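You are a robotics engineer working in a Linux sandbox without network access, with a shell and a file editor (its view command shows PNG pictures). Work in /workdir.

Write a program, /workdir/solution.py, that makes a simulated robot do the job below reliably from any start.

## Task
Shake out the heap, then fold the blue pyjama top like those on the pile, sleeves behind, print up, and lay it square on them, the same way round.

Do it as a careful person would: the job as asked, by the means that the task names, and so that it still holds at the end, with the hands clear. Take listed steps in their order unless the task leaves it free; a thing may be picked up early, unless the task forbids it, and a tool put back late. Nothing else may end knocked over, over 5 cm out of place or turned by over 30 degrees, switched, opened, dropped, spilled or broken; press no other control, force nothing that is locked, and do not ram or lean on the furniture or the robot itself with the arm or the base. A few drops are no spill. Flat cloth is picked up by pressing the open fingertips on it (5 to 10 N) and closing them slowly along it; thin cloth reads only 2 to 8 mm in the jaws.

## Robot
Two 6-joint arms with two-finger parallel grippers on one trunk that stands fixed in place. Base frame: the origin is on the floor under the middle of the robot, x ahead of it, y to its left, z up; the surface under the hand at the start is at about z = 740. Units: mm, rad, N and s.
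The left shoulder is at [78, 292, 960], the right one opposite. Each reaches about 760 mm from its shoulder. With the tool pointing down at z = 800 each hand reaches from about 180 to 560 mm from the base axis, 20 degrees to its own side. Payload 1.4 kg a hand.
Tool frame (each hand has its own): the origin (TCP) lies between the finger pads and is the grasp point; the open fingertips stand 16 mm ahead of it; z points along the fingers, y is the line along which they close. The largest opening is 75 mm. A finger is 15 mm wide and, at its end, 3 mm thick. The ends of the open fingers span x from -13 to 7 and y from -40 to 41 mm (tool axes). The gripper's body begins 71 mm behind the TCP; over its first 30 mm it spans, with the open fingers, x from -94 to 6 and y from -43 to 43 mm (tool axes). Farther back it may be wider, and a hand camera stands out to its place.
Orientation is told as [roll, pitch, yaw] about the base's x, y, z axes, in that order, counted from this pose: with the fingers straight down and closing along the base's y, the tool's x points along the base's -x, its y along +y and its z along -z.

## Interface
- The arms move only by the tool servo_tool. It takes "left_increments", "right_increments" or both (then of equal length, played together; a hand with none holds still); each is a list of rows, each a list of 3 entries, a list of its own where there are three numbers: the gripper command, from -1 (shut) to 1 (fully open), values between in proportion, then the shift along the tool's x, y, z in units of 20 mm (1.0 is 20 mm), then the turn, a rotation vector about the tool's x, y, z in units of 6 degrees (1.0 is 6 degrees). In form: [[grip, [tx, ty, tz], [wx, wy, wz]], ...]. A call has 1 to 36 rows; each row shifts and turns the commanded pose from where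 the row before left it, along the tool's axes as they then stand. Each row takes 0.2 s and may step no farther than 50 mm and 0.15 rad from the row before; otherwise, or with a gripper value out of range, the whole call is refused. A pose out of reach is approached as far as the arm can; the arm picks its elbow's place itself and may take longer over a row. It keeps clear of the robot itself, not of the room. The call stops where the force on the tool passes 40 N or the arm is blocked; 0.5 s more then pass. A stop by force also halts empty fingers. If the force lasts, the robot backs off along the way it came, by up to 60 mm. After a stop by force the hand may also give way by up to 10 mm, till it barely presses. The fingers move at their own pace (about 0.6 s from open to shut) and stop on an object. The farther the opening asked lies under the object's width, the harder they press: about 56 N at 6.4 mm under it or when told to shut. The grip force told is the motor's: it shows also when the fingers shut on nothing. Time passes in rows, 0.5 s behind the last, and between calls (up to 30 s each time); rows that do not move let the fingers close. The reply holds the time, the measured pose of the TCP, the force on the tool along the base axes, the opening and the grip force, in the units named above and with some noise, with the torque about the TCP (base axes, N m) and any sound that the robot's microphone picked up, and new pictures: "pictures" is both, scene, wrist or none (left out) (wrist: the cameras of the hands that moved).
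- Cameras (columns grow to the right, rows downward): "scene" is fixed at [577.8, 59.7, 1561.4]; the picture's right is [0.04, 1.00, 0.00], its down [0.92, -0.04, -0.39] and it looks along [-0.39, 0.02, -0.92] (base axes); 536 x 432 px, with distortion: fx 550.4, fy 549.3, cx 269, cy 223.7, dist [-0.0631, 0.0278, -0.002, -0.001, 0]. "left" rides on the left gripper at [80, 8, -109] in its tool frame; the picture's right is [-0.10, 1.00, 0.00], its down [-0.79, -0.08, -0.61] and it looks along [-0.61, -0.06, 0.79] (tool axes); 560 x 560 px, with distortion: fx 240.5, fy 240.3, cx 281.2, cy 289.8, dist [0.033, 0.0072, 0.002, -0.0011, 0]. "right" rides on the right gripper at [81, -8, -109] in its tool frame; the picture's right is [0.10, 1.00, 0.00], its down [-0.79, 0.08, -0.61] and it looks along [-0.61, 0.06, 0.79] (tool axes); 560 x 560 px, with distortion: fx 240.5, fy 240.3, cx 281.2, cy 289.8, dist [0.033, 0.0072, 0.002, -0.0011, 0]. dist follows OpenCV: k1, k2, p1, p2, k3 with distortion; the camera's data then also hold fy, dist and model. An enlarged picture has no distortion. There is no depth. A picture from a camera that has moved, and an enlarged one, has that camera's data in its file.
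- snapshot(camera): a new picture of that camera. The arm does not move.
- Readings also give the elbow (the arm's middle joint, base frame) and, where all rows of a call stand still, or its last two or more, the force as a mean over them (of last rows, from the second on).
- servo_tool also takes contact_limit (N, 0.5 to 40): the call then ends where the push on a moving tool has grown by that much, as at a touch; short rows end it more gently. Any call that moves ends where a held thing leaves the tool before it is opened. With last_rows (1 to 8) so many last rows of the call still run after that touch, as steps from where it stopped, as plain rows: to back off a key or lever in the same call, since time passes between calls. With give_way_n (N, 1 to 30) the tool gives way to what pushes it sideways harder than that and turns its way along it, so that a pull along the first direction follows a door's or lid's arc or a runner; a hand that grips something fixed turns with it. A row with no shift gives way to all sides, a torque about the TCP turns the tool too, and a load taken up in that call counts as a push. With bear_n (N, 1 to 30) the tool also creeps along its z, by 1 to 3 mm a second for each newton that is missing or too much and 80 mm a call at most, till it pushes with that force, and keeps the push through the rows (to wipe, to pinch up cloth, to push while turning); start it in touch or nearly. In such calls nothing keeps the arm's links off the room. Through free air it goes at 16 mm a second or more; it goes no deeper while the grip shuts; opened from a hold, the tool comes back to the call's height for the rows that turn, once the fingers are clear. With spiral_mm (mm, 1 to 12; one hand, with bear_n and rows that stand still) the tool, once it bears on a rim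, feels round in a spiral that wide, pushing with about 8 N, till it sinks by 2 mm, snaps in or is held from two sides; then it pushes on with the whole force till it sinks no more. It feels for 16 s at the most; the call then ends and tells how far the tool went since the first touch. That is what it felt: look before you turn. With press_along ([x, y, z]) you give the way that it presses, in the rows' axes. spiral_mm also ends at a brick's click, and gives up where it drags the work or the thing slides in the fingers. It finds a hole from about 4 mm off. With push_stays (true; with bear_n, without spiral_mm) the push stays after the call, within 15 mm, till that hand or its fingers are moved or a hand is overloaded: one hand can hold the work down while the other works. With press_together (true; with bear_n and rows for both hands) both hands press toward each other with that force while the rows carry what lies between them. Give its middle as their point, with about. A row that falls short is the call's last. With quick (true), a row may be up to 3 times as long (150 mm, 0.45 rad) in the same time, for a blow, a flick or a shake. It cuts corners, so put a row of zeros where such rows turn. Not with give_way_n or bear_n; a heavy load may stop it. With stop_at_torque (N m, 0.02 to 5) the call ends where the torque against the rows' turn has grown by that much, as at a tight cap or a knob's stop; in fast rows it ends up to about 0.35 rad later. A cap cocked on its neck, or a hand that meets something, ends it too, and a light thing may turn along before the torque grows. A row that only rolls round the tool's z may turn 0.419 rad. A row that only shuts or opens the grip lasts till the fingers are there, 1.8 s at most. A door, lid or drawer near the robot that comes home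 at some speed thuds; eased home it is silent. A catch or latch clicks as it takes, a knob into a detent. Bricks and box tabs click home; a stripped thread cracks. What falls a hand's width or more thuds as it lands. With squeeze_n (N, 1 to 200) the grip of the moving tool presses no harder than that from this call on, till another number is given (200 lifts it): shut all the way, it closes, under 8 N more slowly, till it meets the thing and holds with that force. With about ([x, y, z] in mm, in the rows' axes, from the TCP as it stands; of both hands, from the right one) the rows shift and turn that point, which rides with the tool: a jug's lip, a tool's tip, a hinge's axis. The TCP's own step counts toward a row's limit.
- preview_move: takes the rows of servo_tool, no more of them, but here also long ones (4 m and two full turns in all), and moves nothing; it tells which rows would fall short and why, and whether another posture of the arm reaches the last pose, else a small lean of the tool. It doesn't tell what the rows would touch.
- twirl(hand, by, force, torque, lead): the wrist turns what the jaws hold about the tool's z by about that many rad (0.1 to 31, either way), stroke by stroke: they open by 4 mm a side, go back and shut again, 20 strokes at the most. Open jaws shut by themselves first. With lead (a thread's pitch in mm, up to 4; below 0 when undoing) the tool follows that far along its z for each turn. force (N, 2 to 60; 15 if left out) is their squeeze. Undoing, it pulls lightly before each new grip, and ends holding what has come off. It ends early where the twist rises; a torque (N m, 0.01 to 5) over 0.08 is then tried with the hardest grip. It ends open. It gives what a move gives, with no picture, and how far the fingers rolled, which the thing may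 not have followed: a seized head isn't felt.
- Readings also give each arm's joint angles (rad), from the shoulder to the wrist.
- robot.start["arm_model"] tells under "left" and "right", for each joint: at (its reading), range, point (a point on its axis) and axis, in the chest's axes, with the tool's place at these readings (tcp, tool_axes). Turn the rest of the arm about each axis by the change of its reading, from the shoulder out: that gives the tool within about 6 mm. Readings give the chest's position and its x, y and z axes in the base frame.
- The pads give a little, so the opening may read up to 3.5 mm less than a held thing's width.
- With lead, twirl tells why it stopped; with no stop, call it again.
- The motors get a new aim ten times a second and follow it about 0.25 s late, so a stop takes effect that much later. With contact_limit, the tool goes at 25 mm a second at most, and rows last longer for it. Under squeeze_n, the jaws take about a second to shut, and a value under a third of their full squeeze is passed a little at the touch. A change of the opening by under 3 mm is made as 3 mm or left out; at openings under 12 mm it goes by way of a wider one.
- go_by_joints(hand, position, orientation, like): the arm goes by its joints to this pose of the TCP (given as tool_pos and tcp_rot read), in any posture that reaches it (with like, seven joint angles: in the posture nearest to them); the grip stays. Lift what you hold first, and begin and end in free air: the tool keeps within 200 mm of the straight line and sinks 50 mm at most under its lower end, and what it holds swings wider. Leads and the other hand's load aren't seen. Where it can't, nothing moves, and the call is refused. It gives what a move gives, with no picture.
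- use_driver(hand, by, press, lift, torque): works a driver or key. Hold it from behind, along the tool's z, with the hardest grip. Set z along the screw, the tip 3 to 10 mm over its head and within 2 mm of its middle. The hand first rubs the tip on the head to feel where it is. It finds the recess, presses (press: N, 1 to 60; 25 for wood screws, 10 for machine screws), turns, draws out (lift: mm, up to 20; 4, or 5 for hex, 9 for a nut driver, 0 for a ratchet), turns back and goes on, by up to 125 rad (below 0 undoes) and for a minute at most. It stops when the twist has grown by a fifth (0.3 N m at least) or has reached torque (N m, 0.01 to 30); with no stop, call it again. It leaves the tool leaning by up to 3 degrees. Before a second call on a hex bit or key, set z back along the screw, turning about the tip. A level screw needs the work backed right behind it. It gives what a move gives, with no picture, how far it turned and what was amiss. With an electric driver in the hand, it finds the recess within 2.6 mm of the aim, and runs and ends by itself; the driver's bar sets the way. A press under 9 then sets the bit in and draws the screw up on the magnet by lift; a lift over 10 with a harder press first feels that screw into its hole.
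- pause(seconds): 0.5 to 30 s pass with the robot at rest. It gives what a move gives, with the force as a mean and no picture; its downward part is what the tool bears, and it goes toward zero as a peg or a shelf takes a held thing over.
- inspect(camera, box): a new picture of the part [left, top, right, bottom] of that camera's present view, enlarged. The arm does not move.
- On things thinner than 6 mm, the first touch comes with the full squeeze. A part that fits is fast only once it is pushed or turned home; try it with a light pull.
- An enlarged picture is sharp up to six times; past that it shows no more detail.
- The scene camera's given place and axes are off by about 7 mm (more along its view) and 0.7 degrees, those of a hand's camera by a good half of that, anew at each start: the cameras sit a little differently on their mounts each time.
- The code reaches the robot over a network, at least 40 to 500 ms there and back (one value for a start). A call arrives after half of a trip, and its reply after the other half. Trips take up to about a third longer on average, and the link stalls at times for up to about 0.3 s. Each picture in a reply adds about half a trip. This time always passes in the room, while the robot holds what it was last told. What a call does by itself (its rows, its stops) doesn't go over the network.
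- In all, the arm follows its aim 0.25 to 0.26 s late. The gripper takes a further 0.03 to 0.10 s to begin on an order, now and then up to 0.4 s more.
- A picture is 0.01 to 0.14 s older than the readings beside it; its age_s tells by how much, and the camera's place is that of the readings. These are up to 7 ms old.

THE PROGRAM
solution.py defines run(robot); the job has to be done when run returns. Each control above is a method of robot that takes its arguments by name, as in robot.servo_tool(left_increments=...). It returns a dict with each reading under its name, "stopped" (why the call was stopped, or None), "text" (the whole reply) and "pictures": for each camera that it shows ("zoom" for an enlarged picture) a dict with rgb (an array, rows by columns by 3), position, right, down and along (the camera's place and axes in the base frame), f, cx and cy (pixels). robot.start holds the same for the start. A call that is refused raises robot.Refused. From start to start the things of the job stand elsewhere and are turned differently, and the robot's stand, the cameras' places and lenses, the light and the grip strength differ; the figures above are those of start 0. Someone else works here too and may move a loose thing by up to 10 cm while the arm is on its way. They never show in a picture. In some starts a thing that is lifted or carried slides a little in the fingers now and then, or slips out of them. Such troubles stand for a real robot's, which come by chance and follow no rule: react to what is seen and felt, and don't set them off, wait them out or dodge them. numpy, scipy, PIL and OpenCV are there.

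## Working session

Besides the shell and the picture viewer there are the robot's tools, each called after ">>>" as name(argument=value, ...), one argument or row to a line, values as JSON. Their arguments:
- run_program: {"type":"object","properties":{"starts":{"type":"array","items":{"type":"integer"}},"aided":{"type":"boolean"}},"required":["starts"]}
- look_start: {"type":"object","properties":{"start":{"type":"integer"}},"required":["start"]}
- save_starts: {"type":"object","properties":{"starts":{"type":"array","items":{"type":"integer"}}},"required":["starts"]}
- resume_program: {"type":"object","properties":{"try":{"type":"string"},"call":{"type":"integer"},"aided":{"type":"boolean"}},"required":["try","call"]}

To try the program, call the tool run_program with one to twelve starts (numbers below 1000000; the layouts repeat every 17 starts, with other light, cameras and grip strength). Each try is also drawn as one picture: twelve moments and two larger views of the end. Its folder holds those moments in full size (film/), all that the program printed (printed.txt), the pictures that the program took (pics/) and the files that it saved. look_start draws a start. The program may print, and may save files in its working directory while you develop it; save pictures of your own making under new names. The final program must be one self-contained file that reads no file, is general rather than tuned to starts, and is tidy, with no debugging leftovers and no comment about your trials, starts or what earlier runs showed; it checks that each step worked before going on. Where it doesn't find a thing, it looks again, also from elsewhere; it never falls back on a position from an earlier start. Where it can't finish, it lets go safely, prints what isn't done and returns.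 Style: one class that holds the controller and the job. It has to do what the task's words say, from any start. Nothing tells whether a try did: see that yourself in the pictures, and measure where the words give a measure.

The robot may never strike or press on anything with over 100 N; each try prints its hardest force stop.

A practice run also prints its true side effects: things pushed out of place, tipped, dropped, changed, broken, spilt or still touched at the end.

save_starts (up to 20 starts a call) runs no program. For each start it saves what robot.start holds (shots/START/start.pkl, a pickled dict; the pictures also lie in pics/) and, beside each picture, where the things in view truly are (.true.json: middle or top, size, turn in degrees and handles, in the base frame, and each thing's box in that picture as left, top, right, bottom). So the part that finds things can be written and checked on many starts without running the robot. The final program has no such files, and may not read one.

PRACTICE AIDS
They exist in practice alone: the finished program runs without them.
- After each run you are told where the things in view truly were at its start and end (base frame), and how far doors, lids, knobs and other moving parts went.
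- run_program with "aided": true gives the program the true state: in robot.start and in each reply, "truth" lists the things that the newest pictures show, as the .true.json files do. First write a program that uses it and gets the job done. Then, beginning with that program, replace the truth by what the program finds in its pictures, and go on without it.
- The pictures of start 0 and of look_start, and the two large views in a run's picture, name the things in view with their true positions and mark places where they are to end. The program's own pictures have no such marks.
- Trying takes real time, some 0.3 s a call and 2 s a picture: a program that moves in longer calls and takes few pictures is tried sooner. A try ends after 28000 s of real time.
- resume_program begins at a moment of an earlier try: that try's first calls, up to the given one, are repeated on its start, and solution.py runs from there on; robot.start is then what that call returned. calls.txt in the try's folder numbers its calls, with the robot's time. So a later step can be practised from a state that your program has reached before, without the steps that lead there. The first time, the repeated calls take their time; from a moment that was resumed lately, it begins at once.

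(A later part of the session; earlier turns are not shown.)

```bash
cd /workdir; wc -l dev/*.py | tail -40; cat dev/mk.sh; cat dev/a_geom.py dev/b_arm.py
```

```text
   189 dev/base.py
   164 dev/c_eye.py
    95 dev/d_map.py
   136 dev/e_hand.py
     4 dev/ed.py
     5 dev/exp10.py
     7 dev/exp11.py
    19 dev/exp12.py
     4 dev/exp13.py
    14 dev/exp14.py
     8 dev/exp15.py
     9 dev/exp16.py
    29 dev/exp17.py
    19 dev/exp18.py
    21 dev/exp19.py
     4 dev/exp20.py
    29 dev/exp21.py
    18 dev/exp22.py
    17 dev/exp23.py
   155 dev/f_room.py
    57 dev/fake.py
    54 dev/fitcal.py
    26 dev/fitcal2.py
    45 dev/fitcal3.py
    41 dev/fitgap.py
   224 dev/g_pile.py
   284 dev/h_job.py
    48 dev/kin.py
    58 dev/manh.py
    22 dev/off.py
    31 dev/probe3.py
    42 dev/probe4.py
    24 dev/push1.py
    38 dev/sfm.py
     9 dev/show.py
    21 dev/st.py
    19 dev/stage.py
    30 dev/vis.py
    54 dev/z_dev.py
  2545 total
#!/bin/bash
cd /workdir; cat dev/[a-y]_*.py dev/z_dev.py dev/$1.py > solution.py; python3 -c "import ast;ast.parse(open('solution.py').read())"
"""Shakes out a crumpled pyjama top, folds it and lays it on the pile of folded ones.

Units are mm, degrees and N, in the robot's base frame. A pose is (position, rotation matrix) of a
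hand's TCP. On the garment, s runs from the collar to the hem and t across it from its middle.
"""
import contextlib
import itertools
from collections import namedtuple

import cv2
import numpy as np
from scipy import ndimage
from scipy.optimize import least_squares
from scipy.spatial.transform import Rotation

HANDS = ("left", "right")
TABLE_Z = 740.0
PILE_Z = 782.0
PILE_HALF = np.array([114.5, 94.5])
PILE_GYRATION = 75.0  # of its friction on the table
PUSH_LEAN, PUSH_Z, PUSH_LEG, PUSH_GAIN, PUSH_GRIP, PUSH_LEAD, PUSH_SHORT = 6, 748.5, 17, 0.65, 0.68, 0.6, 10
DRAW_FORCE, DRAW_DEPTHS = 20, (62, 36)
PUSH_LENGTHS = (40, 90, 160)
PUSH_REACH = ((0, 30, 60, 100, 130), (640, 595, 560, 545, 455))  # a push's angle to the arm, and how far out it may begin
PUSH_EFFORT = {"left": 2.5, "right": 1.0}
MOON = np.array([165.0, -10.0])  # (s, t) of the middle of the print's moon
# The print as discs (s and t from there, radius): the moon, the bite out of it, and the stars.
PRINT_DISCS = [(-8.8, 11.2, 39.8), (-24.1, 30.3, 33.1), (-27, 37, 8), (-32, -46, 5), (10, 67, 5), (38, -31, 5), (42, 41, 5)]
PRINT_SHOWS = 0.2  # the least match with it
# Poses (radius, azimuth, z, tilt, spin) of the left and right hand from which the room is first seen.
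SURVEY = [((330, 8, 1030, 12, 30), (330, -10, 1030, 12, -30)), ((380, -35, 1060, 23, -30), (320, -55, 1060, 15, 30)),
          ((220, -25, 1110, 32), (220, 25, 1110, 32))]
PARKED = (230, 0, 1090, 25)
# Ways (s, height, tilt) along which the hands lay the top down: by its cuffs, by its hem, and by its middle.
CUFF_LAY = [(660, 350, 60), (640, 295, 55), (545, 185, 40), (430, 75, 20), (345, 15, 5)]
HEM_LAY = [(715, 455, 70), (690, 415, 65), (600, 320, 55), (500, 215, 45), (400, 110, 30), (312, 14, 10)]
HALF_LAY = [(290, 250, 35), (275, 190, 35), (180, 160, 35), (100, 105, 35), (45, 50, 40), (10, 12, 45)]
LAY_SHEAR, LAY_REST = 0.06, 6
PILE_LIFT = [(-40, 130, 40), (0, 240, 35), (0, 345, 30)]
# Turns (1, the top beyond the pile in the left view, the top in the right view) into its (near s, far s, t) on the pile.
LAY_GAUGE = np.array([[-7.9, -0.34, 0.39], [-5.9, -0.51, 0.77], [-4.5, 0.6, 0.6]])
LAY_TOLERANCE = np.array([9, 9, 9])
PILE_LAY = [(-84, 345, 30), (-59, 305, 30), (1, 245, 35), (46, 200, 40), (96, 172, 45), (141, 163, 45), (96, 188, 45), (73, 184, 45),
            (29, 132, 40), (-13, 80, 40), (-55, 36, 45), (-83, 14, 45)]
LINE_GAP, LINE_FORCE, HALF_TWIST, CREEP = 3.0, 8.0, 12, 0.012
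CUFF_INSETS, CUFF_CLOSING, CUFF_OPENING, CUFF_SPIN, CUFF_REACH = [(-10, 0), (12, -12)], 48, 30, 30, 645
HEM_INSET, HEM_CLOSING, HEM_OPENING, HEM_TAUT = (4, 20), 0, 32, 10
HALF_LENGTH, MID_SKEW, MID_INSET, MID_OPENING, MID_TAUT = 221, -1.0, 20, 44, 15
SIDE_FOLD, SHOULDER_INSET, FOLD_INSET, LINE_OPENING, LINE_TAUT, LAY_FORWARD, OFFSET_GAIN = 86, 62, 18, 44, 15, 15, 0.9
UPRIGHT, LINE_LEANS, LAY_LEANS, LINE_TWIST = {"left": 0, "right": 0}, {"left": 35, "right": 0}, {"left": 10, "right": 0}, 12
UP = np.array([0.0, 0.0, 1.0])
FINGERS_DOWN = np.diag([-1.0, 1.0, -1.0])
FINGERTIPS = np.array([-3.0, 0.0, 16.0])
FINGER_SLANTS = np.array([[22.0, 12.0], [22.0, -12.0], [0.0, 15.0], [0.0, -15.0]])  # of the shut fingers' edges, about y and x
OPEN_TIP = np.array([5.1, 39.6, 16.0])
CAMERA = np.array([80.0, 0.0, -109.0])
WRIST_TO_TCP = np.array([44.0, 0.0, 166.3])
ARM_BASE = {"left": np.array([60.0, 300.0, 960.0]), "right": np.array([60.0, -300.0, 960.0])}
SHOULDER, UPPER_ARM, FOREARM, FOREARM_BEND, WRIST = 20.0, 264.0, 252.24, 0.24018, 73.9
JOINT_MIN = np.array([-2.58, -1.535, 0.6, -1.535, 0.035, -2.059])
JOINT_MAX = np.array([2.58, 2.059, 3.054, 1.535, 3.106, 2.059])
JOINT_LAG = np.array([4.5, 15, 12, 12, 9.5, 8.3]) / 1000  # how far friction makes a joint trail its command
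JOINT_SAG = np.array([0, -2, 7, -1, 0, 0]) / 1000
ARM_STIFFNESS = 65000.0  # N/mm downward, times the square of the reach
BODY = np.array([165.0, 432.0, 850.0])  # the front, side and top of the box that the robot stands on
KEEP_OUT = np.array([262.0, 494.0])  # fingertips near the table hardly get inside this box round the robot
# Spheres that wrap an arm: link (upper arm, forearm, wrist, tool), x and z on it, radius, and how far the centre
# stays from the robot's body and from the table.
SPHERE_LINK, SPHERE_X, SPHERE_Z, SPHERE_RADIUS, BODY_GAP, TABLE_GAP = np.array([
    [0, 190, 0, 40, 60, 0], [0, 266, 0, 55, 60, 0], [1, 68, 43, 52, 60, 50], [1, 122, 34, 38, 60, 50],
    [1, 184, 12, 33, 60, 50], [1, 256, 0, 42, 60, 60], [2, 0, -78, 38, 55, 60], [2, 50, -82, 35, 55, 40],
    [2, 90, -88, 29, 55, 40], [3, -44, -130, 42, 65, 60], [3, -44, -90, 52, 80, 55], [3, -28, -55, 42, 74, 38],
    [3, -10, -25, 26, 54, 15], [3, 0, 0, 20, 44, -99], [3, 25, -115, 18, 34, 25], [3, 80, -109, 22, 34, 26]]).T


def turn(axis, degrees):
    """Rotation matrix about the x (0), y (1) or z (2) axis."""
    c, s = np.cos(np.radians(degrees)), np.sin(np.radians(degrees))
    i, j = (axis + 1) % 3, (axis + 2) % 3
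    matrix = np.eye(3)
    matrix[i, i], matrix[i, j], matrix[j, i], matrix[j, j] = c, -s, s, c
    return matrix


def from_rotvec(vector):
    return Rotation.from_rotvec(vector).as_matrix()


def to_rotvec(matrix):
    return Rotation.from_matrix(matrix).as_rotvec()


def unit(degrees):
    return np.stack([np.cos(np.radians(degrees)), np.sin(np.radians(degrees))], axis=-1)


def bearing(vector):
    return np.degrees(np.arctan2(np.asarray(vector)[..., 1], np.asarray(vector)[..., 0]))


def wrap(degrees, period=360.0):
    return (degrees + period / 2) % period - period / 2


def at_height(xy, z):
    return np.array([xy[0], xy[1], z], float)


def attitude(heading, tilt, spin=0.0):
    """Fingers that lean by tilt toward the heading; at no spin they close across the heading."""
    return turn(2, heading) @ turn(1, -tilt) @ turn(2, spin) @ FINGERS_DOWN


def joints_for(hand, pose):
    """Joint angles (rad) that give a pose; where the arm is too short, the elbow's lies far beyond its range."""
    position, rotation = pose[:2]
    wrist = position - rotation @ WRIST_TO_TCP - ARM_BASE[hand]
    pan = np.arctan2(wrist[1], wrist[0])
    into_plane = turn(2, -np.degrees(pan))
    fingers, wrist = into_plane @ rotation[:, 2], into_plane @ wrist
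    side, pitch = np.arcsin(np.clip(fingers[1], -1, 1)), np.arctan2(fingers[0], -fingers[2])
    u, v = wrist[0] - SHOULDER - WRIST * np.sin(pitch), wrist[2] + WRIST * np.cos(pitch)
    span = np.hypot(u, v)
    cosine = (UPPER_ARM ** 2 + span ** 2 - FOREARM ** 2) / (2 * UPPER_ARM * span)
    upper = np.arctan2(v, u) + np.arccos(np.clip(cosine, -1, 1))
    fore = np.arctan2(v - UPPER_ARM * np.sin(upper), u - UPPER_ARM * np.cos(upper)) - FOREARM_BEND
    lacking = max(span - UPPER_ARM - FOREARM, 0) / 50
    roll = (turn(1, -np.degrees(pitch)) @ turn(0, np.degrees(side))).T @ into_plane @ rotation @ FINGERS_DOWN
    return np.array([pan, np.pi / 2 - upper, upper - fore - lacking, np.pi / 2 + fore - pitch, np.pi / 2 + side,
                     np.arctan2(roll[1, 0], roll[0, 0])])


def pose_for(hand, joints):
    upper = np.pi / 2 - joints[1]
    fore = upper - joints[2] + FOREARM_BEND
    pitch = np.pi - joints[1] - joints[2] - joints[3]
    wrist = np.array([SHOULDER + UPPER_ARM * np.cos(upper) + FOREARM * np.cos(fore) + WRIST * np.sin(pitch), 0.0,
                      UPPER_ARM * np.sin(upper) + FOREARM * np.sin(fore) - WRIST * np.cos(pitch)])
    pan = turn(2, np.degrees(joints[0]))
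    rotation = (pan @ turn(1, -np.degrees(pitch)) @ turn(0, np.degrees(joints[4]) - 90)
                @ turn(2, np.degrees(joints[5])) @ FINGERS_DOWN)
    return ARM_BASE[hand] + pan @ wrist + rotation @ WRIST_TO_TCP, rotation


def spheres(hand, pose, joints):
    """Centres of the spheres that wrap an arm."""
    upper = np.pi / 2 - joints[1]
    slopes = np.exp(1j * np.array([upper, upper - joints[2] + FOREARM_BEND, np.pi - joints[1:4].sum()]))
    starts = SHOULDER + np.cumsum([0, UPPER_ARM * slopes[0], FOREARM * slopes[1]])
    on_arm = SPHERE_LINK < 3
    link = SPHERE_LINK[on_arm]
    flat = starts[link] + slopes[link] * (SPHERE_X + 1j * SPHERE_Z)[on_arm]
    arm = ARM_BASE[hand] + np.array([flat.real * np.cos(joints[0]), flat.real * np.sin(joints[0]), flat.imag]).T
    return np.vstack([arm, pose[0] + np.array([SPHERE_X, SPHERE_Z]).T[~on_arm] @ pose[1][:, ::2].T])


def sphere_gaps(left, right):
    return np.linalg.norm(left[:, None] - right, axis=2) - SPHERE_RADIUS[:, None] - SPHERE_RADIUS


def gap_between(poses):
    """The free space between the two arms at {hand: pose}."""
    return float(sphere_gaps(*(spheres(hand, poses[hand], joints_for(hand, poses[hand])) for hand in HANDS)).min())


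def tips_of(pose):
    return pose[0] + pose[1] @ FINGERTIPS


def on_tips(point, rotation):
    """The pose whose lowest fingertip edge is at a point."""
    return np.array(point, float) - rotation @ FINGERTIPS + UP * 9 * abs(rotation[2, 0]), rotation


def raised(pose, height):
    return pose[0] + UP * height, pose[1]


def backed(pose, distance):
    return pose[0] - distance * pose[1][:, 2], pose[1]


def azimuth(hand, point):
    return bearing(np.asarray(point)[..., :2] - ARM_BASE[hand][:2])


def give(hand, pose):
    """How far (mm) an arm yields upward to each newton."""
    return np.sum((pose[0] - ARM_BASE[hand])[:2] ** 2) / ARM_STIFFNESS


def radial_pose(hand, radius, azimuth, z, tilt, spin=0.0):
    return at_height(ARM_BASE[hand][:2] + radius * unit(azimuth), z), attitude(azimuth, tilt, spin)


def off_box(points, half):
    """How far points lie outside a box round the origin."""
    beyond = np.abs(points) - half
    return np.linalg.norm(np.maximum(beyond, 0), axis=-1) + np.minimum(beyond.max(axis=-1), 0)


def hardship(value, easy, utmost):
    """A cost that begins where a value passes what is easy, and grows steeply beyond the utmost."""
    share = np.maximum((value - easy) / (utmost - easy), 0)
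    return 4 * share ** 2 + 6 * share ** 4


def print_pattern():
    """Weights, on cells of 2 mm round the moon's middle, of where the print lies."""
    cells = np.moveaxis(np.mgrid[-80:81:2, -80:81:2], 0, -1)
    outer, inner, *stars = (np.clip((radius - np.linalg.norm(cells - (s, t), axis=2)) / 3 + 0.5, 0, 1)
                            for s, t, radius in PRINT_DISCS)
    pattern = np.maximum(outer - inner, 0) + 1.5 * sum(stars)
    return (pattern / pattern.sum()).astype(np.float32)


def box_pattern(half):
    """Weights, on cells of 2 mm, of a rectangle's rim: positive inside its edges and negative outside."""
    outside = (np.abs(np.moveaxis(np.mgrid[-180:181:2, -180:181:2], 0, -1)) - half).max(axis=2)
    pattern = -np.tanh(outside / 3) * (np.abs(outside) < 26)
    return (pattern / np.abs(pattern).sum()).astype(np.float32)


Outline = namedtuple("Outline", "grid mask z views")  # the cells at height z that the top covers in some views


class Unfinished(Exception):
    """The job cannot go on; the message tells why."""


class Setback(Exception):
    """A step did not work, and the top has to be spread out anew; the message tells why."""


class Frame:
    """Plane coordinates (s, t) with their origin and the heading of s in the base frame, and a grid on them."""

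    def __init__(self, origin, heading, s_range=(-400, 400), t_range=(-400, 400), cell=2.0):
        self.origin, self.heading, self.cell = np.array(origin[:2], float), heading, cell
        self.s, self.t = np.arange(*s_range, cell), np.arange(*t_range, cell)
        self.shape = len(self.s), len(self.t)

    def xy(self, s, t):
        return self.origin + np.multiply.outer(s, unit(self.heading)) + np.multiply.outer(t, unit(self.heading + 90))

    def st(self, xy):
        return (np.asarray(xy)[..., :2] - self.origin) @ np.array([unit(self.heading), unit(self.heading + 90)]).T

    def moved(self, s, t, degrees=0.0):
        return Frame(self.xy(s, t), self.heading + degrees)

    def offset_of(self, other):
        """How far another frame lies from this one, and by how many degrees it is turned."""
        return np.linalg.norm(other.origin - self.origin), abs(wrap(other.heading - self.heading))

    def grid(self, s_range, t_range, cell=2.0):
        return Frame(self.origin, self.heading, s_range, t_range, cell)

    def points(self, z):
        return np.dstack([self.xy(*np.meshgrid(self.s, self.t, indexing="ij")), np.full(self.shape, z)])

    def cells(self, mask):
        """The (s, t) of a mask's cells."""
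        return np.c_[self.s[rows], self.t[columns]]




class TopFolder:
    """The controller of both arms and their cameras, and the folding job."""

    def __init__(self, robot):
        self.robot = robot
        self.reply = robot.start
        self.wrist_error = {hand: np.zeros(6) for hand in HANDS}
        self.mount_error = {hand: np.zeros(3) for hand in HANDS}
        self.seat_error = {hand: np.zeros(3) for hand in HANDS}
        self.opening = {hand: float(self.reply[hand + "_finger_gap"]) for hand in HANDS}
        self.sent = {hand: self.read_pose(hand) for hand in HANDS}
        self.adrift = set()
        self.white, self.print_offsets = {}, {}
        self.room_yaw = None
        self.table = None
        self.home = self.pile = self.pushes_home = None
        self.heaped, self.pile_away, self.covered = True, False, False
        self.undone = []
        self.spread_at = self.halve_at = self.pile_at = None

    # ------------------------------------------------------------------ postures

    def read_pose(self, hand):
        rotation = Rotation.from_euler("xyz", self.reply[hand + "_tcp_rot"]).as_matrix() @ FINGERS_DOWN
        return np.array(self.reply[hand + "_tool_pos"], float), rotation

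    def shifted(self, hand, pose, sign):
        """Turns a pose as read into the true one (sign 1), or a true one into its reading (sign -1)."""
        joints = joints_for(hand, pose)
        return pose_for(hand, joints + sign * self.wrist_error[hand]) if joints[2] > FOREARM_BEND else pose[:2]

    def pose(self, hand):
        return self.shifted(hand, self.read_pose(hand), 1)

    def aim(self, hand):
        return self.shifted(hand, self.sent[hand], 1)

    def strains(self, poses, pile=None):
        """By how much poses (about mm) pass the margins kept from the joints' ends, the robot, the table and a pile.

        The second result tells how far the two arms come inside the margin between them.
        """
        own, centres = [], {}
        for hand, pose in poses.items():
            joints = joints_for(hand, pose)
            centres[hand] = places = spheres(hand, pose, joints)
            joints = joints - self.wrist_error[hand]
            below = TABLE_GAP + TABLE_Z - places[:, 2]
            own += [(0.1 - np.minimum(joints - JOINT_MIN, JOINT_MAX - joints)) * 120, BODY_GAP - off_box(places, BODY),
                    105 - np.linalg.norm(places - ARM_BASE[hand], axis=1), below]
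            if pile:
                own.append(np.minimum(below + PILE_Z - TABLE_Z, SPHERE_RADIUS - off_box(pile.st(places), PILE_HALF)))
        mutual = 45 - sphere_gaps(centres["left"], centres["right"]).min(axis=1) if len(poses) == 2 else np.zeros(1)
        return np.maximum(np.concatenate(own), 0), np.maximum(mutual, 0)

    def arranged(self, points, wishes, guesses=None, twist=15.0, lean=25.0, level=1.0, pile=None, rises=(0,)):
        """Poses with the fingertips at points that fit the arms, turned as near to the wished rotations as can be.

        twist and lean tell by how many degrees they may readily differ; level, how far (sine) the closing line may
        slope. Gives the cost and the poses; the cost is infinite where they do not fit.
        """
        hands, guesses = list(points), guesses or wishes

        def poses_of(values):
            return {hand: on_tips(points[hand], from_rotvec(values[3 * index:][:3]) @ guesses[hand])
                    for index, hand in enumerate(hands)}

        def misfit(values):
            poses = poses_of(values)
            parts = [values / 1.2]
            for rise in rises:
                own, mutual = self.strains({hand: raised(pose, rise) for hand, pose in poses.items()}, pile)
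                parts += [own, mutual / 8]
            for hand, (_, rotation) in poses.items():
                turned = wrap(bearing(rotation[:, 1]) - bearing(wishes[hand][:, 1]))
                parts += [[turned / twist, rotation[2, 1] / level], (rotation - wishes[hand])[:, 2] / np.radians(lean)]
            return np.concatenate(parts)

        fit = least_squares(misfit, np.zeros(3 * len(hands)), x_scale=0.3, ftol=1e-3, xtol=1e-3, max_nfev=40)
        poses = poses_of(fit.x)
        own, mutual = self.strains(poses, pile)
        return (fit.cost if own.max() < 7 and mutual.max() < 38 else np.inf), poses

    def fitted(self, points, wishes, guesses=None, twist=15.0):
        """As arranged, but the hands turn farther from the wished rotations where nothing else fits."""
        for slack, start in ((1, guesses), (3, guesses), (3, {hand: attitude(azimuth(hand, points[hand]), 15) for hand in points})):
            cost, poses = self.arranged(points, wishes, start, twist * slack, 25 * slack)
            if np.isfinite(cost):
                return poses
        raise Unfinished("a place is out of the arms' reach")

    def eased(self, hand, pose):
        """The pose, leant and turned as far as the arm needs to fit."""
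        if self.strains({hand: pose})[0].max() < 7:
            return pose
        return self.fitted({hand: tips_of(pose) - UP * 9 * abs(pose[1][2, 0])}, {hand: pose[1]})[hand]

    # ------------------------------------------------------------------ moves

    def play(self, paths, **options):
        """Plays lists of (position, rotation, opening), one entry a row; tells whether all of it was done."""
        count = len(next(iter(paths.values())))
        if count > 36:
            return (self.play({hand: path[:count // 2] for hand, path in paths.items()}, **options)
                    and self.play({hand: path[count // 2:] for hand, path in paths.items()}, **options))
        ends, rows = {}, {}
        for hand, path in paths.items():
            position, rotation = self.sent[hand]
            rows[hand + "_increments"] = steps = []
            for entry in path:
                next_position, next_rotation = self.shifted(hand, entry, -1)
                steps.append([float(np.clip(entry[2] / 37.5 - 1, -1, 1)),
                              (rotation.T @ (next_position - position) / 20).tolist(),
                              (to_rotvec(rotation.T @ next_rotation) / np.radians(6)).tolist()])
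                position, rotation = next_position, next_rotation
            ends[hand] = position, rotation
        self.reply = self.robot.servo_tool(**rows, **options)
        self.sent.update(ends)
        for hand, path in paths.items():
            self.opening[hand] = path[-1][2]
            if self.reply["stopped"] or hand + " hand out of reach" in self.reply["text"]:
                self.sent[hand] = self.read_pose(hand)
                self.adrift.add(hand)
        return not self.reply["stopped"] and all(np.linalg.norm(self.sent[hand][0] - ends[hand][0]) < 25 for hand in paths)

    def regain(self, hands):
        """Sets the commanded pose of hands in free air anew where a move that was cut short has left it uncertain."""
        for hand in self.adrift & set(hands):
            position, rotation = self.sent[hand]
            if position[2] > TABLE_Z + 80:
                with contextlib.suppress(self.robot.Refused):
                    self.reply = self.robot.go_by_joints(
                        hand=hand, position=position.tolist(), like=list(self.reply[hand + "_joint angles"]),
                        orientation=Rotation.from_matrix(rotation @ FINGERS_DOWN).as_euler("xyz").tolist())
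                    self.adrift.remove(hand)

    @staticmethod
    def between(hand, start, end, count, by_joints):
        shares = np.arange(1, count + 1) / count
        if by_joints:
            first, last = joints_for(hand, start), joints_for(hand, end)
            return [pose_for(hand, first + (last - first) * share) for share in shares]
        twist = to_rotvec(start[1].T @ end[1])
        return [(start[0] + (end[0] - start[0]) * share, start[1] @ from_rotvec(twist * share)) for share in shares]

    def rows_through(self, ways, step, by_joints=False):
        """Cuts equally long lists of poses into rows that the hands can play together."""
        paths = {hand: [] for hand in ways}
        here = {hand: self.aim(hand) for hand in ways}
        for index in range(len(next(iter(ways.values())))):
            count = 1
            while True:
                legs = {hand: self.between(hand, here[hand], ways[hand][index], count, by_joints) for hand in ways}
                need = max(max(np.linalg.norm(b[0] - a[0]) / step, np.linalg.norm(to_rotvec(a[1].T @ b[1])) / 0.135)
                           for hand, leg in legs.items() for a, b in zip([here[hand]] + leg, leg))
                if need <= 1:
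                    break
                if count > 100:
                    raise Unfinished("there is no smooth way to a pose")
                count = max(count + 1, int(count * need))
            for hand, leg in legs.items():
                paths[hand] += [pose + (self.opening[hand],) for pose in leg]
                here[hand] = leg[-1]
        return paths

    def follow(self, ways, step=45.0, by_joints=False, settle=0, **options):
        """Moves hands through equally long lists of poses, then rests for some rows."""
        paths = self.rows_through(ways, step, by_joints)
        return self.play({hand: path + path[-1:] * settle for hand, path in paths.items()}, **options)

    def move(self, ways, **options):
        """As follow, for {hand: pose or list of poses}, with each pose eased to fit its arm."""
        return self.follow({hand: [self.eased(hand, pose) for pose in (way if isinstance(way, list) else [way])]
                            for hand, way in ways.items()}, **options)

    def least_gap(self, paths):
        """The least free space between the arms along paths; a hand that has none stands still."""
        count = len(next(iter(paths.values())))
        return min(gap_between({hand: paths[hand][row] if hand in paths else self.aim(hand) for hand in HANDS})
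                   for row in range(count))

    def travel(self, poses, **options):
        """Moves free hands to poses by their joints: together, or one after the other where that is safer."""
        self.regain(poses)
        ways = {hand: [self.eased(hand, pose)] for hand, pose in poses.items()}
        if len(poses) == 2:
            plans = [ways]
            for first, second in (HANDS, HANDS[::-1]):
                here, there = {hand: [self.aim(hand)] for hand in HANDS}, [radial_pose(second, *PARKED)]
                plans += [{first: ways[first] * 2, second: here[second] + ways[second]},
                          {first: here[first] + ways[first] * 2, second: there * 2 + ways[second]}]
            ways = max(plans, key=lambda plan: min(self.least_gap(self.rows_through(plan, 45, True)), 45) - 6 * len(plan["left"]))
        return self.move(ways, by_joints=True, settle=1, **options)

    def jaws(self, hands, opening):
        return self.play({hand: [self.aim(hand) + (opening,)] for hand in hands})

    def holds(self, hand):
        return self.opening[hand] == 0 and 0.3 < self.reply[hand + "_finger_gap"] < 20

    def park(self, hand):
        self.travel({hand: radial_pose(hand, *PARKED)})
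```

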